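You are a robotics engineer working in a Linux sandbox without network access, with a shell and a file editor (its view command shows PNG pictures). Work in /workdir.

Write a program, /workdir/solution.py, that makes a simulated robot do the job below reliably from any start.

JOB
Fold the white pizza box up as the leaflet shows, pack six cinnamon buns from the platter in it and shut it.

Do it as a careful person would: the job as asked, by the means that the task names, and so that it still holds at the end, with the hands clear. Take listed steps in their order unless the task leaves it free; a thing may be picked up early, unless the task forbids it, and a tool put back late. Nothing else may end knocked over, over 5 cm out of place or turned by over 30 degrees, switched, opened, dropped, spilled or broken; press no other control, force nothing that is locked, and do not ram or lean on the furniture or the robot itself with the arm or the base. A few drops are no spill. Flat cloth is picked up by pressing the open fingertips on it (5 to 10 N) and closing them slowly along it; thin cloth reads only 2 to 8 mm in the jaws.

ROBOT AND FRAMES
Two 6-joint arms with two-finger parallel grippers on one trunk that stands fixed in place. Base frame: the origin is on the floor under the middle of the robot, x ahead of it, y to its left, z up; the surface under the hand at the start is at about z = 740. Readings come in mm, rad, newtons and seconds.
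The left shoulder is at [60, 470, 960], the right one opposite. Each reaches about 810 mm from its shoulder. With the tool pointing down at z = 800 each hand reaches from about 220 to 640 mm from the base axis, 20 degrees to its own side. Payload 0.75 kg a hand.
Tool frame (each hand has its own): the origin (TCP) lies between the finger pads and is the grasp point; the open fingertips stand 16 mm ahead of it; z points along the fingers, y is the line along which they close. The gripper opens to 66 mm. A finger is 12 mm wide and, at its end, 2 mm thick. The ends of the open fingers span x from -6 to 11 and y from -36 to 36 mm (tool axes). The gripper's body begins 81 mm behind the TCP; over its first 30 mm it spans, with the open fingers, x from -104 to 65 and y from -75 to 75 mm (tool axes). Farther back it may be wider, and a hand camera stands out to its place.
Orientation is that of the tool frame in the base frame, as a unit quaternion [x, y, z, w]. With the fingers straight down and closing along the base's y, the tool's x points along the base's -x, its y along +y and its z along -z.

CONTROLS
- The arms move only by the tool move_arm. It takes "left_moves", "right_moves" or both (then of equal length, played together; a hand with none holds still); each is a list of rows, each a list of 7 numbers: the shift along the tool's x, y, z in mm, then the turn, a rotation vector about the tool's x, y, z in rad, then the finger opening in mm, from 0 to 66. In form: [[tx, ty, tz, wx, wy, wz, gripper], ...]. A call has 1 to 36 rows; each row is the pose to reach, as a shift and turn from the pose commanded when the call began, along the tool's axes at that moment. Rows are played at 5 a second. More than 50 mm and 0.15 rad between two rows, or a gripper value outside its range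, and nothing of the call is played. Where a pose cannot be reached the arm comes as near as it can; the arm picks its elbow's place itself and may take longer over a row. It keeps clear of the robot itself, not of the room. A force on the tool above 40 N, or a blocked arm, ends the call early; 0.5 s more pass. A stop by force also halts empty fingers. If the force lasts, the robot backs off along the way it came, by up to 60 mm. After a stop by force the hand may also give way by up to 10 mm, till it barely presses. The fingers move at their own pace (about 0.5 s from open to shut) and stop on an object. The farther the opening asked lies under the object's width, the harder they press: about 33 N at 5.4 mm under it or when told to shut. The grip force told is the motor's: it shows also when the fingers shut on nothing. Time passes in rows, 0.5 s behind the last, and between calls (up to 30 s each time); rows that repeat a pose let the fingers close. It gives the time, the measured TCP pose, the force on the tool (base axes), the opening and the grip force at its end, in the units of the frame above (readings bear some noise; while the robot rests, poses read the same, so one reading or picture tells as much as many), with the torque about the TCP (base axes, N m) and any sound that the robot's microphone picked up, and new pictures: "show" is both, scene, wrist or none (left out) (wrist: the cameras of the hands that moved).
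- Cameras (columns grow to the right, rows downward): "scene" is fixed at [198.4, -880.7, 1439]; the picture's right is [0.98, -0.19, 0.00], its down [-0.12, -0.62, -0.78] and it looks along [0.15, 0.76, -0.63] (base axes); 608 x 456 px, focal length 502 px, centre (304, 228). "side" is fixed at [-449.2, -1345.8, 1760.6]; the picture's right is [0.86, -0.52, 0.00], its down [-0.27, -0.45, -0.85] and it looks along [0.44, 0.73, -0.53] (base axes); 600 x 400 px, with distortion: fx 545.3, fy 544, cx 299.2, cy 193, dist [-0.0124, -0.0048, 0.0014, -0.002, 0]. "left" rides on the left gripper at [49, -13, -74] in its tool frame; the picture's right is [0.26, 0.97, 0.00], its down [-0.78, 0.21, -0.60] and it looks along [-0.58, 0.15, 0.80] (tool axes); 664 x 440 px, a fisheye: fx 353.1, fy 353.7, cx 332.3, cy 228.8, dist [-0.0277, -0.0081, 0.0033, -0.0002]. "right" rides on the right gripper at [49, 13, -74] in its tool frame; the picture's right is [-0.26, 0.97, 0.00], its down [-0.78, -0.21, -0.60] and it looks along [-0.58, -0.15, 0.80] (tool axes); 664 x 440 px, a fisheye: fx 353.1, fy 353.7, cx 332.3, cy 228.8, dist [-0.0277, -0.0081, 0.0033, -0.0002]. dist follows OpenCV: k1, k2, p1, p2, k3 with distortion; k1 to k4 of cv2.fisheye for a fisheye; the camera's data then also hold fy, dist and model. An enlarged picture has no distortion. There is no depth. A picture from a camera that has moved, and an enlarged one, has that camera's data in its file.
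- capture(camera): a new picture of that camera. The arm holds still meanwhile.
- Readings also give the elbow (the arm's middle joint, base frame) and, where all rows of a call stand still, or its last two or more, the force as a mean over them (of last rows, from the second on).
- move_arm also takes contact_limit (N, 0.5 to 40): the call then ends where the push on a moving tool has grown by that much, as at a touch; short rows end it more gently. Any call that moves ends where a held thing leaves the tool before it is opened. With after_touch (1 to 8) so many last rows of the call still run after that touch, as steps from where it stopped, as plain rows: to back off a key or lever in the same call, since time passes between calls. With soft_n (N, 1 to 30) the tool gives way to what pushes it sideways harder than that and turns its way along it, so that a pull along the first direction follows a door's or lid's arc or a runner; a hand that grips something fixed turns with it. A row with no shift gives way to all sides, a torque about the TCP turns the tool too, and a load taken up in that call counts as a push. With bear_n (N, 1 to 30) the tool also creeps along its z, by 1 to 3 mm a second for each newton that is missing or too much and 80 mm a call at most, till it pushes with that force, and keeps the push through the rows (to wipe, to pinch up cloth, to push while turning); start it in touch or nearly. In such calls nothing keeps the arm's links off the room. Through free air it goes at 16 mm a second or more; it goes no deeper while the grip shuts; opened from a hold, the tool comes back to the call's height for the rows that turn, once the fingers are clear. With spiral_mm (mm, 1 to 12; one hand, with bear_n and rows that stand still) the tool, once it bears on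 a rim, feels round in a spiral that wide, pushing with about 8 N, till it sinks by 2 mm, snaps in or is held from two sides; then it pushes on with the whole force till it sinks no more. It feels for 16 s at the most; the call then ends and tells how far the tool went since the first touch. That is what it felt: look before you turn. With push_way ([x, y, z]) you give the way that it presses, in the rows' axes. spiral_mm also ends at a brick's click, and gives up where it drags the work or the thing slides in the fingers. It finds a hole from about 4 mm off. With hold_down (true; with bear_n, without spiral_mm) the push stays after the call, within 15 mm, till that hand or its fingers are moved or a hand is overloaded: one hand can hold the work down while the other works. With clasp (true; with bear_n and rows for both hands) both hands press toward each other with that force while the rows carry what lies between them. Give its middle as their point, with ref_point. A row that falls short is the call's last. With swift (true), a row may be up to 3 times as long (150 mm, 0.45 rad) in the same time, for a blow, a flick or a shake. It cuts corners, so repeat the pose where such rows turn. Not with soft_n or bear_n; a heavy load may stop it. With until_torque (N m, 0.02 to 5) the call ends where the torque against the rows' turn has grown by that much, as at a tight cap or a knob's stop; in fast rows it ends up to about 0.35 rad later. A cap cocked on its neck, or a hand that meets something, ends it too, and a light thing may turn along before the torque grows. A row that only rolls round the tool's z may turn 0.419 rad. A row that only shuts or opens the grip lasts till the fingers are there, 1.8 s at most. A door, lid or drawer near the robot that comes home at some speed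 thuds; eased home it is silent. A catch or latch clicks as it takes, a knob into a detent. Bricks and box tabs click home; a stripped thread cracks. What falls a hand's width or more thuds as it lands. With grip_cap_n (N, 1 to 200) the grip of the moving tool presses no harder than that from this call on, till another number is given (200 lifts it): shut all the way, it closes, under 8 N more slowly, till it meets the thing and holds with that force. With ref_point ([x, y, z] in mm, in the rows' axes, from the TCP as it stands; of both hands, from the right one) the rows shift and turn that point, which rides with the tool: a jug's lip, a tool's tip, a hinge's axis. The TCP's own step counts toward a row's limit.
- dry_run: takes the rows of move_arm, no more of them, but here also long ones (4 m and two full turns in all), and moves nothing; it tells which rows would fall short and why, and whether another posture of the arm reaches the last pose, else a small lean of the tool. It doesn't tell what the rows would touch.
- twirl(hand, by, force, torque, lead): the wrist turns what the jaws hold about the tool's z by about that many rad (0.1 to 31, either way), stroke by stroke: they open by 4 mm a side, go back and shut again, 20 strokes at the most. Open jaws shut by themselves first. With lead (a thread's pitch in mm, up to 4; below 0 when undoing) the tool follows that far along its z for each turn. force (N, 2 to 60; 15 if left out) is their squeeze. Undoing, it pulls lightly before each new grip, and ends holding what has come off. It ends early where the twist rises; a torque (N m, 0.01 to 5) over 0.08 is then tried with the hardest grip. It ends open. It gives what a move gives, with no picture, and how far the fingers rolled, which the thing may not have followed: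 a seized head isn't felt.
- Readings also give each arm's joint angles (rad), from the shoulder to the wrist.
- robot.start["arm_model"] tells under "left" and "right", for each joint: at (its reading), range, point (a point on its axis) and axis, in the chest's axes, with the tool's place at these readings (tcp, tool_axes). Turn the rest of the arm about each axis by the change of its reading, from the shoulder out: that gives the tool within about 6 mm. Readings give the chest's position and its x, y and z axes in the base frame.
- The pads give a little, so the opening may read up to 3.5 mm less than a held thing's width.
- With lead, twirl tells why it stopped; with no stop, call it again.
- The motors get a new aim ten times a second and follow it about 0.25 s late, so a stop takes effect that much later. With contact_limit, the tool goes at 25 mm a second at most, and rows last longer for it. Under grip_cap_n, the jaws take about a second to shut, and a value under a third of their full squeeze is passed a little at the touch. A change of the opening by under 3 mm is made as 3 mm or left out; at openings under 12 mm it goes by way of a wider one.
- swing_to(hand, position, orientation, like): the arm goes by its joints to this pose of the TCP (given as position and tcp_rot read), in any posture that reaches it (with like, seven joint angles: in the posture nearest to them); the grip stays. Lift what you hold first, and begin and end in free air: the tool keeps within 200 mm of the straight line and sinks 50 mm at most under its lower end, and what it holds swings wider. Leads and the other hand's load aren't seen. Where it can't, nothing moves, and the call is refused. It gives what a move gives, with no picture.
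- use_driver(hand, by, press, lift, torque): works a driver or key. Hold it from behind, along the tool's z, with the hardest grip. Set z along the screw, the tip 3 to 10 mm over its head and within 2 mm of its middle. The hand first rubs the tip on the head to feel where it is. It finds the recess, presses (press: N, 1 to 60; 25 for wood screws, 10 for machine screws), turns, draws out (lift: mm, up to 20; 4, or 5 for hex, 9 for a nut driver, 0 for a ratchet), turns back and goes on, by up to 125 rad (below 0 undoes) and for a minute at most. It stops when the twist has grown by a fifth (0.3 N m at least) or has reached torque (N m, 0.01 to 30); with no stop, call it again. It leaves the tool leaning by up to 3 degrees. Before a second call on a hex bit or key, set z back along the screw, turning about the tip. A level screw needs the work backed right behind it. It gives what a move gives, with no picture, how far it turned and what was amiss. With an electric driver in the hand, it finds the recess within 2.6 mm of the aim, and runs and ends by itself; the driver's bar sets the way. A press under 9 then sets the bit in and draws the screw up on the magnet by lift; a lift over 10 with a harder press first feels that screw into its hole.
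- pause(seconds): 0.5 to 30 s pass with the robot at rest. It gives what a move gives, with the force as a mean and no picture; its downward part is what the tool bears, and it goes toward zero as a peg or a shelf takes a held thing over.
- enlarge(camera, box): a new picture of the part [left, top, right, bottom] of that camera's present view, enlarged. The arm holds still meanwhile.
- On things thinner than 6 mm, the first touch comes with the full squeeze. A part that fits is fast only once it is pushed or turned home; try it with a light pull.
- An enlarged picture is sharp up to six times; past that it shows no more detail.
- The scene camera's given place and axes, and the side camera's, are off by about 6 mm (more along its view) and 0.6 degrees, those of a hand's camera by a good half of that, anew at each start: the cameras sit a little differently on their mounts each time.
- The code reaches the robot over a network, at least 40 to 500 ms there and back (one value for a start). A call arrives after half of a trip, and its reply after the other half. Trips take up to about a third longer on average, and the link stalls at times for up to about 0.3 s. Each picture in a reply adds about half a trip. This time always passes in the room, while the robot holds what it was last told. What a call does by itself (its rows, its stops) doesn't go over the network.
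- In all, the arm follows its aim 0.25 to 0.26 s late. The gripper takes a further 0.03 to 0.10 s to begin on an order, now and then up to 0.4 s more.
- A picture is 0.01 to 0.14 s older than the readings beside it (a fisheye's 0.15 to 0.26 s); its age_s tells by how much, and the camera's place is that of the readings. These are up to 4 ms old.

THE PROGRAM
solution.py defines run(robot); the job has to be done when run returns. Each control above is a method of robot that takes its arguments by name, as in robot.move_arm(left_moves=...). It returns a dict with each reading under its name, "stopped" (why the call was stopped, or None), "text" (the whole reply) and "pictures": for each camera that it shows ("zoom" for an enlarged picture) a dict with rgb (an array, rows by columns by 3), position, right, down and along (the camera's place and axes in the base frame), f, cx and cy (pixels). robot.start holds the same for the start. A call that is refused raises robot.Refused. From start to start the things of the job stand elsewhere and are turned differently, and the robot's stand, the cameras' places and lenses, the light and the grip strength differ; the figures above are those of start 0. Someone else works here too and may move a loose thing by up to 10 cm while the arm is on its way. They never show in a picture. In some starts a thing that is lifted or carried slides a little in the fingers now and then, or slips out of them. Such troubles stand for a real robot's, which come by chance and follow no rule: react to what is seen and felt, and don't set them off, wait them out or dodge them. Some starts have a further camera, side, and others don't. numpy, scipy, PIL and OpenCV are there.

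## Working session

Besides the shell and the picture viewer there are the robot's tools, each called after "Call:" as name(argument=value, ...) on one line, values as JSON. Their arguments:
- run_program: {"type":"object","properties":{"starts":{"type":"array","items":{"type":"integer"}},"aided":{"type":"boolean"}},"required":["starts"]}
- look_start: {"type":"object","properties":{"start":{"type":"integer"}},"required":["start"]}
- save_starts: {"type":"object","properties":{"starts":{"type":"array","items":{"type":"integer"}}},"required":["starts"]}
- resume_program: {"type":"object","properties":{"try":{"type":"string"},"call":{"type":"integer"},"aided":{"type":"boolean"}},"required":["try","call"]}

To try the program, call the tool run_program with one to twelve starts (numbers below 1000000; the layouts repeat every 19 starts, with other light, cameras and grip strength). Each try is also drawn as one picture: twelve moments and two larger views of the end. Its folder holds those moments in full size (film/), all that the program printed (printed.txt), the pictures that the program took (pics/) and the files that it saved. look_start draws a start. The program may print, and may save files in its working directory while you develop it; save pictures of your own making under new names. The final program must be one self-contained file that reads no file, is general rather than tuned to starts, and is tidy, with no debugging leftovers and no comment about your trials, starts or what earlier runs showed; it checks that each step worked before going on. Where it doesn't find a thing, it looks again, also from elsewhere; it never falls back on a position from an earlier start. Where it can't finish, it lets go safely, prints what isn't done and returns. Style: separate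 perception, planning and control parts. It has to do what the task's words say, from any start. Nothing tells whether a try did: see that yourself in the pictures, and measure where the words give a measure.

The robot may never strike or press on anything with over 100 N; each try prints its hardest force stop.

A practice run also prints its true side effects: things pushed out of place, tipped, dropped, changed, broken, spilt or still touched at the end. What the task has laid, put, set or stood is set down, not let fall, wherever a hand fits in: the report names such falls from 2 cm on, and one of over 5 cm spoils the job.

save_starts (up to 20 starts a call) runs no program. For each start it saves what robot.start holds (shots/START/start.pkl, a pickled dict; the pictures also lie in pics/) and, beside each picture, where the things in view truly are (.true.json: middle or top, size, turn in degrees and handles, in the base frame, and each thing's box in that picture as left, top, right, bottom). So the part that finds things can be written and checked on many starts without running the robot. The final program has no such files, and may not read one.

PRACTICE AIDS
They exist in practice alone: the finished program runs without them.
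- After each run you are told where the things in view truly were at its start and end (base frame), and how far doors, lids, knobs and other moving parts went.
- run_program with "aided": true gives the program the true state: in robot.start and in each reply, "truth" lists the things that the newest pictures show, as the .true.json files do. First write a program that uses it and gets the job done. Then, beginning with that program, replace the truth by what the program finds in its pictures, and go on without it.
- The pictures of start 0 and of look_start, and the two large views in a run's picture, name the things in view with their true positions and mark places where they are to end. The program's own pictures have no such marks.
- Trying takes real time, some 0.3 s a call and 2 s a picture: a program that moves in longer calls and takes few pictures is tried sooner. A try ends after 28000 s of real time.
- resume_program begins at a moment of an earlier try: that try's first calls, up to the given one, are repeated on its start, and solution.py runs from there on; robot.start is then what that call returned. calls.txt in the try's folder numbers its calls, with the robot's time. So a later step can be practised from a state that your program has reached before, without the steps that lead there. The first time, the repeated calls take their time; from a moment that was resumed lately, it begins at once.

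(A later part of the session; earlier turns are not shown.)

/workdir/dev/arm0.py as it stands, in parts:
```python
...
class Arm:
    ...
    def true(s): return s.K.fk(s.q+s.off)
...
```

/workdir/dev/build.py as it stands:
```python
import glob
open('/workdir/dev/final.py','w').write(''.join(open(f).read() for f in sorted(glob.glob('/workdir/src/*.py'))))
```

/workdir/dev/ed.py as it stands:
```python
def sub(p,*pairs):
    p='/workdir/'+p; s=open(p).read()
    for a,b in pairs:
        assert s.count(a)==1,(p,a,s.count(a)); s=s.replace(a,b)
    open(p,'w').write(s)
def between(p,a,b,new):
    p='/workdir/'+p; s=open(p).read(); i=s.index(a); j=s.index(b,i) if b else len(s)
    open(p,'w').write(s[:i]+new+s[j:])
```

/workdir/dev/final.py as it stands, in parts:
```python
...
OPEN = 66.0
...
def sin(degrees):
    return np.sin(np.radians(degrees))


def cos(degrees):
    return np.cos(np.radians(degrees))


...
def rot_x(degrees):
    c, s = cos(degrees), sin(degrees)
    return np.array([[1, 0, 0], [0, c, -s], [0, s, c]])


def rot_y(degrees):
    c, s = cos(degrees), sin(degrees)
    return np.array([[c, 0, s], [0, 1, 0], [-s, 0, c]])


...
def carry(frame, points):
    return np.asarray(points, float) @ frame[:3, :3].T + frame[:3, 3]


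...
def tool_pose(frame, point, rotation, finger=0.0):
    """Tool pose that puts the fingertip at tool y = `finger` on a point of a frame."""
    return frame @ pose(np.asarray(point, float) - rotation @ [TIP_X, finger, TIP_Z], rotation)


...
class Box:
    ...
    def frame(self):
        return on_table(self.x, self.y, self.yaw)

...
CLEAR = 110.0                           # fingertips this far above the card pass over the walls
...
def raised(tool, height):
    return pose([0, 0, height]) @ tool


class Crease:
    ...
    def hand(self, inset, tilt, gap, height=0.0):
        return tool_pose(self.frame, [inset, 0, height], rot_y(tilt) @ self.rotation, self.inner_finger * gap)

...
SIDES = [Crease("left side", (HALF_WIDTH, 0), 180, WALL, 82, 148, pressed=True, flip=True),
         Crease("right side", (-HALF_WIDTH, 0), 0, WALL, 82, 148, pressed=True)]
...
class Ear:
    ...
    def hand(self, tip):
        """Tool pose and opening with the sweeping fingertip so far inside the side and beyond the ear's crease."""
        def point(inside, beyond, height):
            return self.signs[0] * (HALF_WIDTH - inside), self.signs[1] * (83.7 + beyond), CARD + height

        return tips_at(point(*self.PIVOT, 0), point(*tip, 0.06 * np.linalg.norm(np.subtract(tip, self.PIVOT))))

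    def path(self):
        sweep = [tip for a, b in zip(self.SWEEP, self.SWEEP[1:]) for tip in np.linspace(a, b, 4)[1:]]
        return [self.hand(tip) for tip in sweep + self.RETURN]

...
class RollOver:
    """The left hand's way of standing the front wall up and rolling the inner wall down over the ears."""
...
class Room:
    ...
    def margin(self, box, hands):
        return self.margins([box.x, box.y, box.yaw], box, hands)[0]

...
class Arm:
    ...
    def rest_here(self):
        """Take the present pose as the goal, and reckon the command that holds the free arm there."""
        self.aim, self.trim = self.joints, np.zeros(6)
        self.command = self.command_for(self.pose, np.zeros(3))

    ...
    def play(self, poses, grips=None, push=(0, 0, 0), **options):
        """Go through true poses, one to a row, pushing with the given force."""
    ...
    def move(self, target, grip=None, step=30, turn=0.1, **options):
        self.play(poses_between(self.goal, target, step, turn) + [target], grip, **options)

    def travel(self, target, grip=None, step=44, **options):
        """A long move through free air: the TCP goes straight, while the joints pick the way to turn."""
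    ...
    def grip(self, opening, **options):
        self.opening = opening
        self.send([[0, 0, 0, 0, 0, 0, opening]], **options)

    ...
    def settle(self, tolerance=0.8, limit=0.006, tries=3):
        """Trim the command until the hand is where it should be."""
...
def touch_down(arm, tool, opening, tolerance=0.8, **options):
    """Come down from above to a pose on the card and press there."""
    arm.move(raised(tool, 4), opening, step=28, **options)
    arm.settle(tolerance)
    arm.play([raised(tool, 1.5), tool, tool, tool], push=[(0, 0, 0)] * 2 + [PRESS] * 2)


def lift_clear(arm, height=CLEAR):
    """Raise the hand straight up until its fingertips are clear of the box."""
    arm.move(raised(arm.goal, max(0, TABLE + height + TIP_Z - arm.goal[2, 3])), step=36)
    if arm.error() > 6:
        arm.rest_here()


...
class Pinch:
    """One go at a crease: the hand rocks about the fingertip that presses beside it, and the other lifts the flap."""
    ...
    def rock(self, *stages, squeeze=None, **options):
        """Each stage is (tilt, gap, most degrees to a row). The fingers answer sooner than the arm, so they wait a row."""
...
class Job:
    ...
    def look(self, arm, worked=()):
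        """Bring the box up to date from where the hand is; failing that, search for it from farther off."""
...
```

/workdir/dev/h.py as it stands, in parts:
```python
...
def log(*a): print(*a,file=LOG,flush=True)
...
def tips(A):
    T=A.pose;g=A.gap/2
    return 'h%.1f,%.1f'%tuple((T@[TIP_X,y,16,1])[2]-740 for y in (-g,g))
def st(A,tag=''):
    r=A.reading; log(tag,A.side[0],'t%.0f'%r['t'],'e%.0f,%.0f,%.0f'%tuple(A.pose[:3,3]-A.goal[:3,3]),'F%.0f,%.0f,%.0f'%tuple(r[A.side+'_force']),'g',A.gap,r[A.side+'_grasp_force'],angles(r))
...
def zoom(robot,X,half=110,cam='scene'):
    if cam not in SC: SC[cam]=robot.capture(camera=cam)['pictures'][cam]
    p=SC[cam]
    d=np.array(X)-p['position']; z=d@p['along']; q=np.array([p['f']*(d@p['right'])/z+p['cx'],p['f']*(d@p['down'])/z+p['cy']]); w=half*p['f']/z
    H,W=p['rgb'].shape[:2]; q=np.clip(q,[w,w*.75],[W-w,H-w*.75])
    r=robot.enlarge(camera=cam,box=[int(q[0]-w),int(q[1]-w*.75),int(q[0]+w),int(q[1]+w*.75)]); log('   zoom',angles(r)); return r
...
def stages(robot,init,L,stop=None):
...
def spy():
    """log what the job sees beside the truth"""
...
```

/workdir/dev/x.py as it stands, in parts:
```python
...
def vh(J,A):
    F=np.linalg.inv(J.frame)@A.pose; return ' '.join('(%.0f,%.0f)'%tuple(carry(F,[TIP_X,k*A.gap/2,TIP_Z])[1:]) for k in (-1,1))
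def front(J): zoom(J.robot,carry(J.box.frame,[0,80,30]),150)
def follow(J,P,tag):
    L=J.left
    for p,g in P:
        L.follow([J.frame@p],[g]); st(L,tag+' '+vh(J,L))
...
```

View /workdir/start0/pics/000_scene.png

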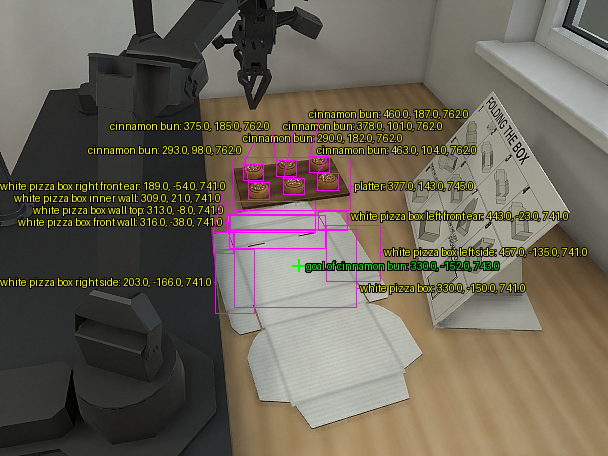

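```bash
cd /workdir && dev/L 70; ls runs/042_start12 runs/042_start12/pics | tail -30; cat dev/mont.py; cat dev/L
```

```text
runs/042_start12
CKPT ears call 316 t594 real 159 [408 -255 742 2 t0] lfe 74 ls 68 rfe 72 rs 72
== roll
look 318 r t596 [408 -255 2] d1,-3,-1 z0.2 a0.0,-0.0 
   down e-0.2,0.8,1.7 F20 h4.5,1.7
   top tilt 54 g 48 iw 54
look 331 r t624 [406 -256 1] d1,-3,-0 z0.7 a0.0,-0.0 iw 21/24
   down e-0.5,-0.2,0.9 F18 h4.4,2.4
   top tilt 54 g 41 iw 77
look 345 r t648 [405 -258 2] d1,-2,-1 z0.6 a0.0,-0.0 wt 4/-0 iw 34/38
   down e0.7,0.5,0.8 F16 h4.2,2.4
   top tilt 28 g 3 iw 105
look 357 r t670 [402 -262 1] d1,-2,-1 z0.5 a0.0,-0.0 wt 25/0 iw 28/55
   down e0.8,-0.6,1.1 F17 h4.4,2.0
   top tilt 42 g 12 iw 145
look 366 r t686 [400 -267 1] d2,-2,-1 z-0.0 a0.0,0.1 wt 37/1 iw 39/76
   down e0.5,-0.2,1.3 F17 h4.2,2.0
   top tilt 42 g 18 iw 150
look 375 r t703 [399 -269 1] d1,-3,-0 z-0.1 a0.0,-0.0 wt 8/1 iw 76/83
CKPT roll call 376 t706 real 124 [399 -269 742 1 t0] iw 83 lfe 73 ls 68 rfe 72 rs 72
== fw
look 378 r t707 [399 -269 1] d1,-3,-0 z0.1 a0.0,-0.0 wt 8/1 iw 76/83
   down e-1.1,-0.7,1.8 F20 h4.9,1.3
   top tilt 28 g 39 fw 0
look 391 r t733 [398 -272 1] d1,-3,-0 z0.2 a0.0,-0.0 fw 1/0 wt 7/1 iw 76/83
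   down e0.4,-1.1,1.5 F18 h4.4,1.2
   top tilt 41 g 39 fw 7
look 405 r t761 [394 -276 1] d1,-3,-0 z-0.2 a0.0,-0.0 fw 7/6 wt 7/1 iw 76/83
   down e0.6,0.8,1.6 F18 h4.0,2.0
   top tilt 45 g 58 fw 52
look 419 r t791 [394 -277 2] d1,-2,-1 z-0.4 a-0.0,-0.0 fw 22/22 wt 8/2 iw 77/83
CKPT fw call 420 t794 real 92 [394 -277 742 2 t0] fw 22 iw 83 lfe 73 ls 68 rfe 72 rs 72
== square
look 423 r t798 [394 -277 2] d1,-2,-1 z-0.2 a-0.0,-0.0 iw 78/83
look 431 r t813 [391 -276 2] d-6,-3,-1 z0.1 a0.0,0.0 iw 77/83 rs 81/72 ls 73/82 lfe 79/73
look 439 r t829 [386 -277 1] d1,-2,-0 z-0.1 a0.0,-0.0 iw 77/83 rs 82/82 ls 81/82
CKPT square call 440 t832 real 32 [386 -277 742 1 t0] iw 83 lfe 73 ls 82 rbe -3 rfe 72 rs 82
== hold
slide left side [ 324. -172.] 0
look 449 r t847 [320 -173 1] d3,-1,-0 z0.1 a0.0,0.0 iw 77/83
margin 19.181400299072266
hold r t855 e0,2,2 F-3,-5,25 g 8.0 0.0 [322 -171 741 1 t0] fw 17 lfe 73 ls 82 rbe -3 rfe 72 rs 82
look 454 l t858 [322 -171 1] d2,-1,-0 z0.3 a-0.0,-0.1 iw 78/83
CKPT hold call 455 t860 real 26 [322 -171 741 1 t0] fw 17 iw 83 ls 82 rbe -3 rfe 72 rs 82
== raising
down l t866 e-0,1,-1 F9,-9,-7 g 66.0 0.0 [322 -171 741 1 t0] fw 17 iw 83 lfe 73 ls 82 rfe 72 rs 82
raise (90,47) (143,6) l t868 e-0,1,-3 F-6,9,4 g 66.0 0.1 [322 -171 741 1 t0] fw 17 iw 83 lfe 73 ls 82 rfe 72 rs 82
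raise (81,50) (133,9) l t870 e-2,-0,-0 F-0,1,-5 g 66.0 0.1 [322 -171 741 1 t0] fw 19 iw 83 lfe 73 ls 82 rfe 72 rs 82
raise (80,65) (128,20) l t871 e-2,-1,-1 F7,-11,-8 g 66.0 0.0 [322 -171 741 1 t0] fw 29 iw 83 lfe 73 ls 82 rfe 72 rs 82
raise (80,82) (121,30) l t874 e-1,0,-1 F-0,-1,-10 g 66.0 0.0 [322 -171 741 1 t0] fw 42 iw 83 lfe 75 ls 79 rfe 74 rs 78
raise (74,93) (112,39) l t876 e0,1,0 F-1,1,2 g 66.0 0.1 [322 -171 741 1 t0] fw 57 iw 83 lfe 79 ls 76 rfe 78 rs 75
raise (62,97) (100,43) l t878 e2,0,1 F-7,13,4 g 66.0 0.0 [322 -171 741 1 t0] fw 75 iw 83 lfe 85 ls 75 rfe 85 rs 74
raise (50,97) (88,43) l t881 e-0,-0,-1 F5,-3,-7 g 66.0 0.0 [322 -171 741 1 t0] fw 91 iw 77 lfe 95 ls 76 rfe 97 rs 75
   zoom [322 -171 741 1 t0] fw 91 iw 77 lfe 95 ls 76 rfe 97 rs 75
CKPT raising call 474 t883 real 27 [322 -171 741 1 t0] fw 91 iw 77 lfe 95 ls 76 rfe 97 rs 75
== rolling
roll (50,86) (87,43) l t885 e-0,-1,1 F-6,14,5 g 57.2 0.9 [322 -171 741 1 t0] fw 92 iw 76 lfe 95 ls 76 rfe 97 rs 75
roll (50,76) (87,43) l t886 e-0,-1,2 F-7,14,4 g 49.4 1.1 [322 -171 741 1 t0] fw 92 iw 76 lfe 96 ls 76 rfe 97 rs 76
roll (49,67) (87,42) l t890 e1,-1,3 F2,-2,8 g 45.2 2.9 [322 -171 741 1 t0] fw 92 iw 79 lfe 99 ls 76 rfe 99 rs 76 wt 2
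roll (49,63) (86,45) l t893 e2,-2,9 F-4,16,24 g 41.2 3.0 [322 -171 741 1 t0] fw 92 iw 83 lfe 101 ls 78 rfe 101 rs 78 wt 6
   zoom [322 -171 741 1 t0] fw 92 iw 83 lfe 101 ls 78 rfe 101 rs 78 wt 6
  . 484 l t895 F4,-7,-1 g 44.8 5.6 stopped in row 2 (left hand): the force on the tool passed its limit at 40 N (the readings are from   [323 -171 741
    ~~^^^^^^^^^^^^^^^^^^^^^^^^
  File "/workdir/dev/final.py", line 1014, in play
    steps = steps[self.send(rows, **options):]
                  ~~~~~~~~~^^^^^^^^^^^^^^^^^
  File "/workdir/dev/final.py", line 999, in send
    raise Stopped(why)
final.Stopped: stopped in row 2 (left hand): the force on the tool passed its limit at 40 N (the readings are from after the stop); the commanded pose

   zoom [323 -172 742 1 t0] fw 92 iw 90 lfe 100 ls 79 rfe 100 rs 79 wt 2
420_right.json
420_right.png
430_right.json
430_right.png
433_right.json
433_right.png
447_right.json
447_right.png
461_right.json
461_right.png
476_right.json
476_right.png
480_right.json
480_right.png
489_right.json
489_right.png
497_right.json
497_right.png
507_right.json
507_right.png
513_left.json
513_left.png
531_scene.json
531_scene.png
532_zoom.json
532_zoom.png
542_zoom.json
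542_zoom.png
544_zoom.json
544_zoom.png
import sys,glob
from PIL import Image
run=sorted(glob.glob('/workdir/runs/*'))[-1] if len(sys.argv)<5 else glob.glob('/workdir/runs/%s*'%sys.argv[4])[0]
pat=sys.argv[1]; cols=int(sys.argv[2]); sel=sys.argv[3] if len(sys.argv)>3 else ':'
fs=sorted(f for p in pat.split(',') for f in glob.glob(run+'/pics/*%s*.png'%p) if '/000_' not in f)
fs=eval('fs[%s]'%sel) if ':' in sel else [fs[int(i)] for i in sel.split(',')]
if not fs: sys.exit()
W=min(608,1500//cols);H=W*3//4
M=Image.new('RGB',(W*cols,H*((len(fs)+cols-1)//cols)))
for i,f in enumerate(fs):
    im=Image.open(f); im.thumbnail((W,H),Image.LANCZOS); M.paste(im,((i%cols)*W,(i//cols)*H))
M.save('/tmp/m.png'); print([f.split('/')[-1][:-4] for f in fs])
#!/bin/bash
cd /workdir; d=$(ls -d runs/* | tail -1); echo $d; tail -n ${1:-100} $d/log.txt | grep -v '^end' | grep -v '^   tilt' | sed -E "s/ \| (${2:-zzz}) -?[0-9]+//g" | cut -c1-150
```

```bash
cd /workdir && python3 dev/mont.py zoom 3
```

```text
['532_zoom', '542_zoom', '544_zoom']
```

View /tmp/m.png

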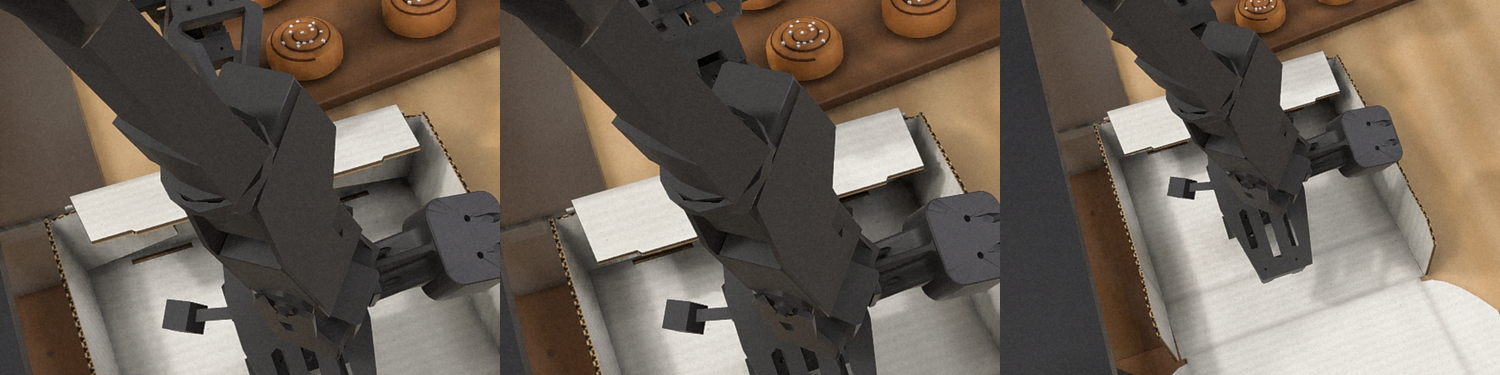

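```bash
cd /workdir && ls shots | head -3; python3 - <<'E'
import json,glob
f=sorted(glob.glob('shots/*/pics/*scene*.true.json')+glob.glob('shots/*/*scene*.true.json'))[0]
d=json.load(open(f)); 
L=d if isinstance(d,list) else d.get('things',d)
for t in L:
    if 'pizza' in t['name']: print({k:v for k,v in t.items() if k!='box'})
E
for r in 038 039 040 041; do echo == $r; grep -E 'top tilt|pressed|look.*(ls|rs) ' runs/${r}_*/log.txt | head -40 | cut -c1-120; done | head -120
```

```text
0
1
10
{'name': 'white pizza box', 'centre': [330.0, -150.0, 741.0], 'size': [203.0, 173.0, 3.0], 'yaw': -173.0, 'tilt': 0, 'foot_top_z': [740.0, 743.0]}
{'name': 'white pizza box inside', 'top': [330.0, -152.0, 743.0], 'size': [176.0, 136.0], 'yaw': -173.0}
{'name': 'white pizza box front wall', 'centre': [316.0, -38.0, 741.0], 'moves': 'turns', 'axis': [0.99, 0.12, 0.0], 'pivot': [320.0, -64.0, 741.0], 'now': -0.0, 'shut_open': [90.0, 0.0]}
{'name': 'white pizza box wall top', 'centre': [313.0, -8.0, 741.0], 'moves': 'turns', 'axis': [0.99, 0.12, 0.0], 'pivot': [313.0, -12.0, 741.0], 'now': -0.0, 'shut_open': [90.0, 0.0]}
{'name': 'white pizza box inner wall', 'centre': [309.0, 21.0, 741.0], 'handles': [[307.0, 39.0, 741.0]], 'moves': 'turns', 'axis': [0.99, 0.12, 0.0], 'pivot': [312.0, -5.0, 741.0], 'now': -0.0, 'shut_open': [90.0, 0.0]}
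{'name': 'white pizza box right front ear', 'centre': [189.0, -54.0, 741.0], 'handles': [[191.0, -31.0, 741.0]], 'moves': 'turns', 'axis': [0.99, 0.12, 0.0], 'pivot': [192.0, -84.0, 741.0], 'now': -0.0, 'shut_open': [90.0, 0.0]}
{'name': 'white pizza box right side', 'centre': [203.0, -166.0, 741.0], 'moves': 'turns', 'axis': [-0.12, 0.99, 0.0], 'pivot': [229.0, -163.0, 741.0], 'now': 0.0, 'shut_open': [90.0, 0.0]}
{'name': 'white pizza box left front ear', 'centre': [443.0, -23.0, 741.0], 'handles': [[430.0, -2.0, 741.0]], 'moves': 'turns', 'axis': [0.99, 0.12, 0.0], 'pivot': [448.0, -52.0, 741.0], 'now': -0.0, 'shut_open': [90.0, 0.0]}
{'name': 'white pizza box left side', 'centre': [457.0, -135.0, 741.0], 'moves': 'turns', 'axis': [0.12, -0.99, 0.0], 'pivot': [431.0, -138.0, 741.0], 'now': 0.0, 'shut_open': [90.0, 0.0]}
== 038
look 199 r t366 [419 -236 2] d2,-1,-1 z-0.5 a-0.0,0.0 rs 71/72
   top tilt 40 g 23 rs 137
look 213 r t387 [427 -235 1] d1,-2,-0 z0.0 a0.0,-0.0 rs 78/78
   top tilt 40 g 25 rs 137
look 226 r t407 [436 -234 1] d2,-1,-1 z-0.6 a-0.0,0.0 rs 79/80
   top tilt 40 g 18 rs 145
look 239 r t427 [445 -233 0] d3,-2,-0 z-0.6 a-0.0,0.0 rs 83/84 rbe 0/-7
   top tilt 40 g 12 rs 148
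== 039
   top tilt 40 g 8 ls 135
look 213 r t391 [383 -244 4] d2,-2,-1 z0.7 a0.0,0.1 ls 79/79
   top tilt 40 g 6 ls 124
look 226 r t414 [340 -255 8] d2,-2,-1 z0.5 a0.0,0.0 ls 79/79
   top tilt 40 g 11 rs 144
look 245 r t451 [420 -241 -1] d0,-3,-0 z0.9 a0.0,0.1 rs 82/81 rfe 8/-5 rbe 0/-5
   top tilt 40 g 12 rs 145
look 255 r t470 [431 -241 -1] d1,-2,-1 z0.8 a0.0,0.1 rs 85/84 rfe 6/-5 rbe 0/-6
   top tilt 36 g 50 iw -1
   top tilt 54 g 53 iw 30
   top tilt 54 g 42 iw 59
   top tilt 36 g 5 iw 74
   top tilt 40 g 18 iw 75
look 373 r t692 [417 -281 0] d2,-3,-1 z-0.0 a0.0,0.0 rs 83/84 ls 80/79
   top tilt 54 g 0 fw -0
   top tilt 54 g 0 fw -0
   top tilt 54 g 0 fw 0
   top tilt 54 g 0 fw -0
   top tilt 54 g 0 fw -0
   top tilt 16 g 0 fw -2
   top tilt 16 g 0 fw -2
   top tilt 54 g 0 fw 6
   top tilt 54 g 0 fw 0
   top tilt 54 g 0 fw -0
== 040
   pressed r t384 e4,-2,3 F9,3,6 g 27.8 0.0 [413 -238 741 2 t0] ls 134 rs 71
   top tilt 42 g 28 ls 134
look 212 r t389 [408 -239 2] d1,-3,-1 z1.4 a0.0,0.0 ls 81/82
   pressed r t405 e5,-3,2 F9,6,5 g 27.6 0.0 [402 -242 741 2 t0] ls 133 rs 71
   top tilt 42 g 28 ls 133
look 224 r t410 [397 -243 3] d1,-3,-1 z0.5 a0.0,0.0 ls 82/82
   pressed r t427 e-7,-0,1 F-13,-4,21 g 23.0 0.0 [396 -243 741 3 t0] ls 82 rbe -6 rfe -6 rs 136
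   top tilt 42 g 23 rs 136
look 237 r t432 [400 -243 3] d2,-2,-1 z0.3 a-0.0,0.2 rs 78/78
   pressed r t445 e-4,-1,1 F-12,-5,14 g 27.2 0.0 [404 -243 741 2 t0] ls 82 rbe -8 rfe -8 rs 137
   top tilt 42 g 27 rs 137
look 247 r t450 [411 -242 2] d2,-2,-1 z-0.0 a-0.0,0.2 rs 81/82
== 041
look 262 r t477 [412 -243 2] d5,-2,-1 z0.8 a-0.0,0.0 ls 75/70 lfe 65/66
   top tilt 54 g 53 iw 33
   top tilt 54 g 46 iw 60
   top tilt 41 g 3 iw 98
   top tilt 42 g 11 iw 136
   top tilt 42 g 14 iw 146
look 340 r t618 [402 -283 3] d2,-3,-0 z0.3 a0.0,0.0 wt 26/19 iw 60/134 ls 59/51
look 360 r t656 [413 -280 1] d1,-2,-0 z-0.1 a0.0,-0.0 rs 82/82 rfe 0/68 ls 61/62
   top tilt 54 g 58 fw 56
look 391 r t718 [304 -179 1] d-6,-0,-0 z-0.1 a0.0,-0.0 iw 51/80 rfe 0/68 ls 67/78 lfe 71/65
```

```bash
cd /workdir && cat >> dev/x.py <<'E'
def rocktest(J):
    R=J.right; c=SIDES[1]
    for mode in ('rock','dwell','press'):
        R.travel(J.frame@c.hand(7,0,OPEN,CLEAR),OPEN); J.look(R,[c.name])
        p=Pinch(R,J.frame,c,J.box); R.travel(raised(p.hand(p.tilt,p.gap),75),p.gap); log('inset',p.inset)
        touch_down(R,p.hand(p.tilt,p.gap),p.gap); slope=32; gap=(p.inset*sin(slope)+1.4)/sin(slope+42)
        with contextlib.suppress(Stopped):
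            for k in range(6 if mode=='rock' else 1):
                p.rock((20,min(p.gap,p.inset+12),6),(42,gap,6),grip_cap_n=25); st(R,'top')
                if mode=='dwell':
                    for _ in range(3): R.reading=J.robot.pause(seconds=20); st(R,'dwell')
                if mode=='press':
                    r=(p.inset-gap*cos(42))/cos(40)+3
                    def tool(a,tilt,g):
                        return J.frame@tool_pose(c.frame,[r*cos(a),0,r*sin(a)],rot_y(tilt)@c.rotation,-c.inner_finger*g)
                    R.play([tool(36,t,g) for t,g in ((36,30),(30,33),(24,36),(18,40),(12,42),(6,42),(0,42),(0,42))],[30,33,36,40,42,42,42,42],(0,0,-12)); st(R,'on')
                    for a,F in ((32,16),(28,22),(24,26),(20,28),(16,30)):
                        R.play([tool(a,0,42)]*3,42,(0,0,-F)); st(R,'press'); log(tips(R))
                    zoom(J.robot,carry(J.frame,[-90,0,20]),130)
                    R.play([tool(a,0,42) for a in (30,45,60,75)],42); break
                p.rock((34,gap+6,6),(0,OPEN,7)); st(R,'open')
        lift_clear(R); st(R,'up')
E
cat > solution.py <<'E'
import sys; sys.path.insert(0,'/workdir/dev')
from x import *
spy()
def run(robot): stages(robot,Job,[('survey',Job.survey),('sides2',Job.fold_sides),('rock',rocktest)])
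E
python3 dev/build.py
```

```text
(no output)
```

Call:
resume_program(try="040_start12", call=248, aided=true)

```text
start 12: the program ran to its end; ended at 458 s after 6 calls; force stops 1, the hardest at 49 N; side effects: buns box right side is still touched; picture: runs/043_start12/film.png
truly, at the start (base frame, mm): white pizza box middle [437.0, -230.0, 741.0], turned -178.0 degrees; cinnamon bun middle [392.0, 38.0, 762.0], turned 165.0 degrees; white pizza box inside top [437.0, -231.0, 743.0], turned -178.0 degrees; cinnamon bun middle [561.0, 63.0, 762.0], turned 73.0 degrees; cinnamon bun middle [477.0, 50.0, 762.0], turned -61.0 degrees; cinnamon bun middle [548.0, 146.0, 762.0], turned 6.0 degrees; cinnamon bun middle [380.0, 121.0, 762.0], turned 98.0 degrees; cinnamon bun middle [464.0, 133.0, 762.0], turned -128.0 degrees; white pizza box right front ear middle [305.0, -122.0, 741.0], turned to -0.0 degrees (shut 90.0, open 0.0); white pizza box right side middle [309.0, -234.0, 741.0], turned to 0.0 degrees (shut 90.0, open 0.0); white pizza box front wall middle [433.0, -116.0, 741.0], turned to -0.0 degrees (shut 90.0, open 0.0); white pizza box wall top middle [432.0, -86.0, 741.0], turned to -0.0 degrees (shut 90.0, open 0.0); white pizza box inner wall middle [431.0, -57.0, 741.0], turned to -0.0 degrees (shut 90.0, open 0.0); white pizza box right back ear middle [314.0, -347.0, 741.0], turned to 0.0 degrees (shut 90.0, open 0.0); white pizza box back wall middle [441.0, -343.0, 741.0], turned to -0.0 degrees (shut 90.0, open 0.0); platter middle [470.0, 92.0, 745.0], turned -82.0 degrees
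truly, at the end (base frame, mm): white pizza box middle [411.0, -242.0, 741.0], turned -178.0 degrees; cinnamon bun middle [392.0, 38.0, 762.0], turned 165.0 degrees; white pizza box inside top [411.0, -244.0, 743.0], turned -178.0 degrees; cinnamon bun middle [561.0, 63.0, 762.0], turned 73.0 degrees; cinnamon bun middle [477.0, 50.0, 762.0], turned -61.0 degrees; cinnamon bun middle [548.0, 146.0, 762.0], turned 6.0 degrees; cinnamon bun middle [380.0, 121.0, 762.0], turned 98.0 degrees; cinnamon bun middle [464.0, 133.0, 762.0], turned -128.0 degrees; white pizza box right side middle [307.0, -246.0, 768.0], turned to 84.8 degrees (shut 90.0, open 0.0); white pizza box right front ear middle [302.0, -133.0, 768.0], turned to -3.1 degrees (shut 90.0, open 0.0); white pizza box right back ear middle [309.0, -358.0, 768.0], turned to -3.1 degrees (shut 90.0, open 0.0); white pizza box front wall middle [408.0, -129.0, 742.0], turned to 0.1 degrees (shut 90.0, open 0.0); white pizza box back wall middle [415.0, -355.0, 742.0], turned to 0.1 degrees (shut 90.0, open 0.0); white pizza box wall top middle [407.0, -99.0, 742.0], turned to -0.0 degrees (shut 90.0, open 0.0); white pizza box left side middle [516.0, -239.0, 768.0], turned to 81.8 degrees (shut 90.0, open 0.0); white pizza box inner wall middle [406.0, -70.0, 742.0], turned to -0.0 degrees (shut 90.0, open 0.0)
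truly, parts that move: white pizza box right front ear turns from 90 (shut) to 0 (open) degrees: -0 at the start, -3.1 to -0 on the way, -3.1 at the end; white pizza box right side turns from 90 (shut) to 0 (open) degrees: 0 at the start, 0 to 84.9 on the way, 84.8 at the end; white pizza box front wall turns from 90 (shut) to 0 (open) degrees: -0 at the start, -0 to 0.1 on the way, 0.1 at the end; white pizza box wall top turns from 90 (shut) to 0 (open) degrees: -0 at the start, -0 to -0 on the way, -0 at the end; white pizza box inner wall turns from 90 (shut) to 0 (open) degrees: -0 at the start, -0 to -0 on the way, -0 at the end; white pizza box right back ear turns from 90 (shut) to 0 (open) degrees: 0 at the start, -3.1 to 0 on the way, -3.1 at the end; white pizza box back wall turns from 90 (shut) to 0 (open) degrees: -0 at the start, -0 to 0.1 on the way, 0.1 at the end; white pizza box left side turns from 90 (shut) to 0 (open) degrees: 81.8 at the start, 81.8 to 81.8 on the way, 81.8 at the end
```

```bash
cd /workdir && dev/L 70
```

```text
runs/043_start12
== rock
look 250 r t453 [411 -242 2] d1,-2,-1 z0.6 a0.0,0.1 rs 82/82
inset 48.5
  . 252 r t457 F-1,1,3 g 66.0 0.1 stopped in row 4 (right hand): the force on the tool passed its limit at 49 N (the readings are from  [411 -242 741 
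    ~~^^^^^^^^^^^^^^^^^^^^^^^^
  File "/workdir/dev/final.py", line 1014, in play
    steps = steps[self.send(rows, **options):]
                  ~~~~~~~~~^^^^^^^^^^^^^^^^^
  File "/workdir/dev/final.py", line 999, in send
    raise Stopped(why)
final.Stopped: stopped in row 4 (right hand): the force on the tool passed its limit at 49 N (the readings are from after the stop); the commanded pos

   zoom [411 -242 741 2 t0] ls 82 rbe -3 rfe -3 rs 85
```

```bash
cd /workdir && tail -8 runs/043_start12/calls.txt | cut -c1-600; python3 dev/mont.py zoom,right 2 -2:
```

```text
247 450.3 s capture
248 452.2 s pause
249 453.4 s move_arm
250 453.6 s capture
251 455.6 s move_arm
252 457.1 s move_arm
253 457.4 s capture
254 457.8 s enlarge
['297_right', '301_zoom']
```

View /tmp/m.png

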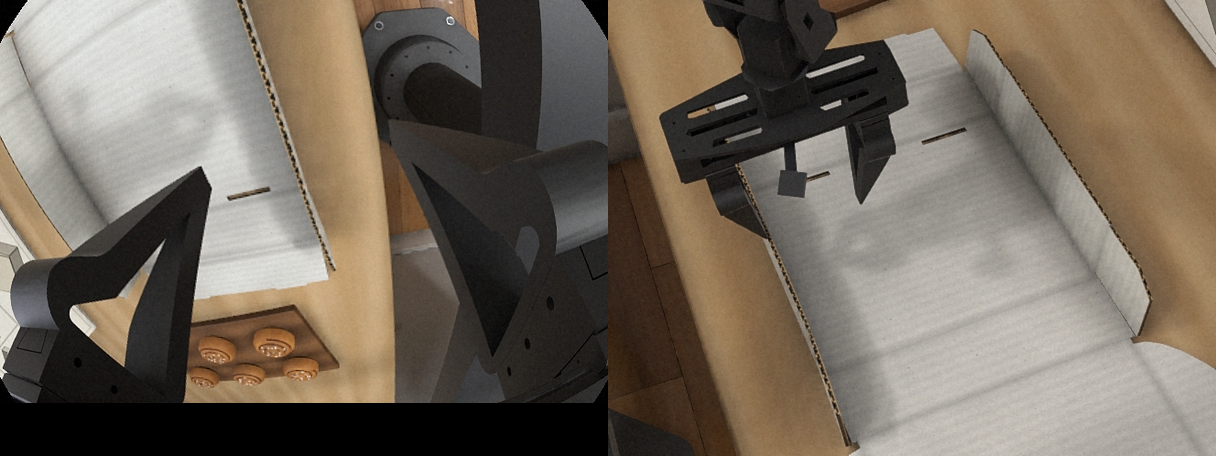

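```bash
cd /workdir && python3 - <<'E'
import sys; sys.path.insert(0,'dev')
from ed import *
sub('dev/x.py',("log('inset',p.inset)\n","log('inset',p.inset,p.gap,p.overhang); st(R,'over')\n        if mode=='rock':\n            for hh in (60,50,40,25,12):\n                R.move(raised(p.hand(p.tilt,p.gap),hh),p.gap); st(R,'h%d'%hh)\n"))
E
```

```text
(no output)
```

Call:
resume_program(try="040_start12", call=248, aided=true)

```text
start 12: the program ran to its end; ended at 619 s after 60 calls; force stops 0; side effects: none; picture: runs/044_start12/film.png
truly, at the start (base frame, mm): white pizza box middle [437.0, -230.0, 741.0], turned -178.0 degrees; cinnamon bun middle [392.0, 38.0, 762.0], turned 165.0 degrees; white pizza box inside top [437.0, -231.0, 743.0], turned -178.0 degrees; cinnamon bun middle [561.0, 63.0, 762.0], turned 73.0 degrees; cinnamon bun middle [477.0, 50.0, 762.0], turned -61.0 degrees; cinnamon bun middle [548.0, 146.0, 762.0], turned 6.0 degrees; cinnamon bun middle [380.0, 121.0, 762.0], turned 98.0 degrees; cinnamon bun middle [464.0, 133.0, 762.0], turned -128.0 degrees; white pizza box right front ear middle [305.0, -122.0, 741.0], turned to -0.0 degrees (shut 90.0, open 0.0); white pizza box right side middle [309.0, -234.0, 741.0], turned to 0.0 degrees (shut 90.0, open 0.0); white pizza box front wall middle [433.0, -116.0, 741.0], turned to -0.0 degrees (shut 90.0, open 0.0); white pizza box wall top middle [432.0, -86.0, 741.0], turned to -0.0 degrees (shut 90.0, open 0.0); white pizza box inner wall middle [431.0, -57.0, 741.0], turned to -0.0 degrees (shut 90.0, open 0.0); white pizza box right back ear middle [314.0, -347.0, 741.0], turned to 0.0 degrees (shut 90.0, open 0.0); white pizza box back wall middle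 [441.0, -343.0, 741.0], turned to -0.0 degrees (shut 90.0, open 0.0); platter middle [470.0, 92.0, 745.0], turned -82.0 degrees
truly, at the end (base frame, mm): white pizza box middle [478.0, -239.0, 742.0], turned 178.0 degrees; cinnamon bun middle [392.0, 38.0, 762.0], turned 165.0 degrees; white pizza box inside top [478.0, -240.0, 743.0], turned 178.0 degrees; cinnamon bun middle [561.0, 63.0, 762.0], turned 73.0 degrees; cinnamon bun middle [477.0, 50.0, 762.0], turned -61.0 degrees; cinnamon bun middle [548.0, 146.0, 762.0], turned 6.0 degrees; cinnamon bun middle [380.0, 121.0, 762.0], turned 98.0 degrees; cinnamon bun middle [464.0, 133.0, 762.0], turned -128.0 degrees; white pizza box right side middle [373.0, -235.0, 768.0], turned to 81.8 degrees (shut 90.0, open 0.0); white pizza box right front ear middle [374.0, -123.0, 767.0], turned to -3.4 degrees (shut 90.0, open 0.0); white pizza box right back ear middle [367.0, -348.0, 767.0], turned to -3.4 degrees (shut 90.0, open 0.0); white pizza box front wall middle [481.0, -125.0, 742.0], turned to 0.0 degrees (shut 90.0, open 0.0); white pizza box back wall middle [474.0, -352.0, 742.0], turned to -0.0 degrees (shut 90.0, open 0.0); white pizza box wall top middle [482.0, -96.0, 741.0], turned to -0.0 degrees (shut 90.0, open 0.0); white pizza box left side middle [583.0, -242.0, 768.0], turned to 81.3 degrees (shut 90.0, open 0.0); white pizza box inner wall middle [483.0, -66.0, 742.0], turned to 0.0 degrees (shut 90.0, open 0.0)
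truly, parts that move: white pizza box right front ear turns from 90 (shut) to 0 (open) degrees: -0 at the start, -10.4 to -0 on the way, -3.4 at the end; white pizza box right side turns from 90 (shut) to 0 (open) degrees: 0 at the start, 0 to 139.7 on the way, 81.8 at the end; white pizza box front wall turns from 90 (shut) to 0 (open) degrees: -0 at the start, -0 to 0.1 on the way, 0 at the end; white pizza box wall top turns from 90 (shut) to 0 (open) degrees: -0 at the start, -0 to -0 on the way, -0 at the end; white pizza box inner wall turns from 90 (shut) to 0 (open) degrees: -0 at the start, -0 to -0 on the way, 0 at the end; white pizza box right back ear turns from 90 (shut) to 0 (open) degrees: 0 at the start, -10.4 to 0 on the way, -3.4 at the end; white pizza box back wall turns from 90 (shut) to 0 (open) degrees: -0 at the start, -0 to -0 on the way, -0 at the end; white pizza box left side turns from 90 (shut) to 0 (open) degrees: 81.8 at the start, 81.3 to 81.8 on the way, 81.3 at the end
```

```bash
cd /workdir && dev/L 70
```

```text
runs/044_start12
== rock
look 250 r t453 [411 -242 2] d1,-2,-1 z0.6 a0.0,0.1 rs 82/82
inset 48.5 63.4008224292902 8.900822429290201
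over r t456 e5,-1,5 F-7,-5,1 g 66.0 0.0 [411 -242 742 2 t0] ls 82 rbe -3 rfe -3 rs 82
h60 r t457 e6,-1,4 F-1,-1,2 g 66.0 0.0 [411 -242 742 2 t0] ls 82 rbe -3 rfe -3 rs 82
h50 r t458 e7,-0,5 F1,1,3 g 66.0 0.0 [411 -242 742 2 t0] ls 82 rbe -3 rfe -3 rs 82
h40 r t459 e7,1,6 F2,1,4 g 66.0 0.0 [411 -242 742 2 t0] ls 82 rbe -3 rfe -3 rs 82
h25 r t460 e8,1,6 F0,2,4 g 66.0 0.0 [411 -242 742 2 t0] ls 82 rbe -3 rfe -3 rs 82
h12 r t462 e8,1,6 F1,2,4 g 66.0 0.1 [411 -242 742 2 t0] ls 82 rbe -3 rfe -3 rs 82
top r t472 e-6,-1,2 F-13,-6,16 g 28.4 0.0 [411 -242 741 2 t0] ls 82 rbe -5 rfe -5 rs 136
open r t475 e-1,1,0 F2,3,14 g 65.6 0.0 [416 -241 741 1 t0] ls 82 rbe -4 rfe -4 rs 82
top r t478 e-6,-0,1 F-13,-6,15 g 27.2 0.1 [416 -241 741 2 t0] ls 82 rbe -4 rfe -4 rs 131
open r t481 e-1,2,0 F3,3,13 g 65.4 0.1 [421 -241 741 1 t0] ls 82 rbe -4 rfe -4 rs 82
top r t485 e-5,0,1 F-14,-5,14 g 27.4 0.1 [420 -241 741 1 t0] ls 82 rbe -4 rfe -4 rs 127
open r t488 e-1,2,0 F3,4,11 g 65.6 0.0 [424 -241 741 1 t0] ls 82 rbe -4 rfe -4 rs 82
top r t492 e-5,1,1 F-14,-6,15 g 27.0 0.0 [424 -241 741 1 t0] ls 82 rbe -4 rfe -4 rs 123
open r t495 e-1,2,1 F3,4,12 g 65.6 0.1 [428 -240 741 1 t0] ls 82 rbe -4 rfe -4 rs 82
top r t498 e-5,1,1 F-11,-5,14 g 26.8 0.0 [427 -240 741 1 t0] ls 82 rbe -4 rfe -4 rs 121
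open r t501 e-1,2,0 F2,4,13 g 65.4 0.0 [430 -240 741 1 t0] ls 82 rbe -3 rfe -4 rs 82
top r t505 e-5,0,1 F-12,-6,15 g 27.0 0.0 [428 -240 741 1 t0] ls 82 rbe -3 rfe -4 rs 119
open r t508 e-1,2,0 F1,3,13 g 65.0 0.1 [433 -240 741 1 t0] ls 82 rbe -3 rfe -4 rs 82
up r t509 e-0,0,1 F-1,-1,-6 g 65.6 0.2 [433 -240 742 1 t0] ls 82 rbe -3 rfe -4 rs 82
look 276 r t510 [433 -240 1] d-3,-2,0 z1.3 a0.1,0.0 rs 75/82
inset 45.590525177110294 66.0 15.409474822889706
over r t513 e0,-1,3 F-8,-5,2 g 65.6 0.1 [433 -240 742 1 t0] ls 82 rbe -3 rfe -4 rs 82
top r t524 e-5,-1,1 F-11,-7,14 g 26.2 0.1 [433 -240 741 1 t0] ls 82 rbe -3 rfe -3 rs 133
dwell r t545 e-3,0,1 F-6,-3,13 g 26.4 0.1 [434 -240 741 1 t0] ls 82 rbe -3 rfe -3 rs 133
dwell r t565 e-3,0,1 F-4,-2,12 g 26.4 0.0 [435 -239 741 1 t0] ls 82 rbe -3 rfe -3 rs 133
dwell r t586 e-2,1,1 F-4,-1,13 g 26.4 0.1 [435 -239 741 1 t0] ls 82 rbe -3 rfe -3 rs 133
open r t589 e1,2,-0 F6,4,9 g 66.0 0.1 [438 -239 741 1 t0] ls 81 rbe -3 rfe -3 rs 82
up r t591 e0,0,3 F1,-0,-7 g 66.0 0.1 [438 -239 742 1 t0] ls 81 rbe -3 rfe -3 rs 82
look 290 r t592 [438 -239 1] d2,-2,-0 z-0.5 a-0.1,0.1 rs 81/82
inset 48.5 63.98473672538864 9.484736725388643
over r t594 e1,0,3 F-8,-6,2 g 66.0 0.1 [438 -239 742 1 t0] ls 81 rbe -3 rfe -3 rs 82
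top r t604 e-5,-0,2 F-15,-6,16 g 26.4 3.2 [439 -239 741 1 t0] ls 81 rbe -10 rfe -10 rs 140
on r t607 e-5,-2,-9 F8,6,-5 g 42.8 0.1 [469 -240 742 -1 t0] ls 81 rbe -3 rfe -3 rs 84
press r t608 e-4,-3,-7 F-1,-0,2 g 42.8 0.2 [471 -240 742 -1 t0] ls 81 rbe -3 rfe -3 rs 84
h15.6,16.2
press r t610 e-8,-5,-13 F-2,-0,3 g 42.8 0.1 [472 -240 742 -1 t0] ls 81 rbe -3 rfe -3 rs 82
h7.1,8.2
press r t611 e-10,-7,-13 F-4,-2,11 g 42.4 0.0 [472 -240 741 -1 t0] ls 81 rbe -3 rfe -3 rs 82
h4.2,5.6
press r t612 e-11,-7,-11 F-10,-6,20 g 42.0 0.1 [472 -240 741 -1 t0] ls 81 rbe -3 rfe -3 rs 82
h4.1,5.5
press r t614 e-11,-7,-9 F-15,-8,28 g 41.6 0.1 [472 -240 741 -1 t0] ls 81 rbe -3 rfe -3 rs 82
h3.7,5.3
   zoom [472 -240 741 -1 t0] ls 81 rbe -3 rfe -3 rs 82
up r t618 e-0,0,4 F-0,-1,-6 g 42.8 0.1 [478 -239 742 -2 t0] ls 81 rbe -3 rfe -3 rs 82
CKPT rock call 308 t619 real 186 [478 -239 742 -2 t0] ls 81 rbe -3 rfe -3 rs 82
```

```bash
cd /workdir
cat >> dev/x.py <<'E'
def ridge(J):
    L=J.left
    P=[RollOver.hand((88,h),inner) for h,inner in ((42,(58,90)),(41,(66,80)),(40,(72,70)),(40,(74,65)))]
    follow(J,P,'ridge'); p,g=RollOver.hand((87,39),(73,63))
    L.play([J.frame@p]*3,g,(0,-2,-8)); st(L,'p8 '+vh(J,L))
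    L.play([J.frame@p]*3,g,(0,-4,-20)); st(L,'p20 '+vh(J,L))
    L.reading=J.robot.pause(seconds=10); st(L,'wait '+vh(J,L)); front(J)
def square2(J):
    R,L=J.right,J.left
    lift_clear(R); st(R,'R up')
    for s,name in ((1,'left side'),(-1,'right side')):
        T=J.frame@tool_pose(np.eye(4),[s*(HALF_WIDTH-1),-45,24],rot_y(-s*3)@rot_x(15)@ACROSS)
        log('margin',J.room.margin(J.box,[(R,np.linalg.inv(J.frame)@T)]))
        R.travel(raised(T,CLEAR-24),56); R.move(T); R.settle(1.5); st(R,'at')
        R.grip(0,grip_cap_n=12); st(R,'grip'); R.grip(44); st(R,'open'); lift_clear(R)
    T=J.frame@RollOver.HOLD; R.travel(raised(T,CLEAR),10); R.move(T); R.play([T]*2,push=(0,0,-20)); st(R,'hold'); st(L,vh(J,L)); front(J)
E
cat > solution.py <<'E'
import sys; sys.path.insert(0,'/workdir/dev')
from x import *
spy()
def run(robot): stages(robot,Job,[('raising',raising),('ridge',ridge),('square2',square2)])
E
```

```text
(no output)
```

Call:
resume_program(try="042_start12", call=474, aided=true)

```text
start 12: the program ran to its end; ended at 945 s after 30 calls; force stops 0; side effects: buns box is still touched; buns box front is still touched; buns box inner is still touched; picture: runs/045_start12/film.png
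truly, at the start (base frame, mm): white pizza box middle [437.0, -230.0, 741.0], turned -178.0 degrees; cinnamon bun middle [392.0, 38.0, 762.0], turned 165.0 degrees; white pizza box inside top [437.0, -231.0, 743.0], turned -178.0 degrees; cinnamon bun middle [561.0, 63.0, 762.0], turned 73.0 degrees; cinnamon bun middle [477.0, 50.0, 762.0], turned -61.0 degrees; cinnamon bun middle [548.0, 146.0, 762.0], turned 6.0 degrees; cinnamon bun middle [380.0, 121.0, 762.0], turned 98.0 degrees; cinnamon bun middle [464.0, 133.0, 762.0], turned -128.0 degrees; white pizza box right front ear middle [305.0, -122.0, 741.0], turned to -0.0 degrees (shut 90.0, open 0.0); white pizza box right side middle [309.0, -234.0, 741.0], turned to 0.0 degrees (shut 90.0, open 0.0); white pizza box front wall middle [433.0, -116.0, 741.0], turned to -0.0 degrees (shut 90.0, open 0.0); white pizza box wall top middle [432.0, -86.0, 741.0], turned to -0.0 degrees (shut 90.0, open 0.0); white pizza box inner wall middle [431.0, -57.0, 741.0], turned to -0.0 degrees (shut 90.0, open 0.0); white pizza box right back ear middle [314.0, -347.0, 741.0], turned to 0.0 degrees (shut 90.0, open 0.0); white pizza box back wall middle [441.0, -343.0, 741.0], turned to -0.0 degrees (shut 90.0, open 0.0); platter middle [470.0, 92.0, 745.0], turned -82.0 degrees
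truly, at the end (base frame, mm): white pizza box middle [320.0, -174.0, 741.0], turned -179.0 degrees; cinnamon bun middle [392.0, 38.0, 762.0], turned 165.0 degrees; white pizza box inside top [320.0, -175.0, 743.0], turned -179.0 degrees; cinnamon bun middle [561.0, 63.0, 762.0], turned 73.0 degrees; cinnamon bun middle [477.0, 50.0, 762.0], turned -61.0 degrees; cinnamon bun middle [548.0, 146.0, 762.0], turned 6.0 degrees; cinnamon bun middle [380.0, 121.0, 762.0], turned 98.0 degrees; cinnamon bun middle [464.0, 133.0, 762.0], turned -128.0 degrees; white pizza box wall top middle [319.0, -86.0, 798.0], turned to 6.4 degrees (shut 90.0, open 0.0); white pizza box front wall middle [319.0, -86.0, 768.0], turned to 88.0 degrees (shut 90.0, open 0.0); white pizza box inner wall middle [319.0, -107.0, 787.0], turned to 119.5 degrees (shut 90.0, open 0.0); white pizza box right front ear middle [244.0, -91.0, 770.0], turned to 89.3 degrees (shut 90.0, open 0.0); white pizza box left front ear middle [393.0, -89.0, 770.0], turned to 89.3 degrees (shut 90.0, open 0.0); white pizza box back wall middle [322.0, -287.0, 742.0], turned to 0.0 degrees (shut 90.0, open 0.0); white pizza box right side middle [217.0, -175.0, 768.0], turned to 85.3 degrees (shut 90.0, open 0.0); white pizza box left side middle [424.0, -172.0, 768.0], turned to 85.3 degrees (shut 90.0, open 0.0)
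truly, parts that move: white pizza box right front ear turns from 90 (shut) to 0 (open) degrees: -0 at the start, -3.1 to 103.9 on the way, 89.3 at the end; white pizza box right side turns from 90 (shut) to 0 (open) degrees: 0 at the start, 0 to 91.5 on the way, 85.3 at the end; white pizza box front wall turns from 90 (shut) to 0 (open) degrees: -0 at the start, -0.1 to 93.5 on the way, 88 at the end; white pizza box wall top turns from 90 (shut) to 0 (open) degrees: -0 at the start, -0.3 to 9.4 on the way, 6.4 at the end; white pizza box inner wall turns from 90 (shut) to 0 (open) degrees: -0 at the start, -0 to 150.1 on the way, 119.5 at the end; white pizza box right back ear turns from 90 (shut) to 0 (open) degrees: 0 at the start, -3.1 to 0 on the way, -3.1 at the end; white pizza box back wall turns from 90 (shut) to 0 (open) degrees: -0 at the start, -0.6 to -0 on the way, 0 at the end; white pizza box left side turns from 90 (shut) to 0 (open) degrees: 81.8 at the start, 67.2 to 87.7 on the way, 85.3 at the end
```

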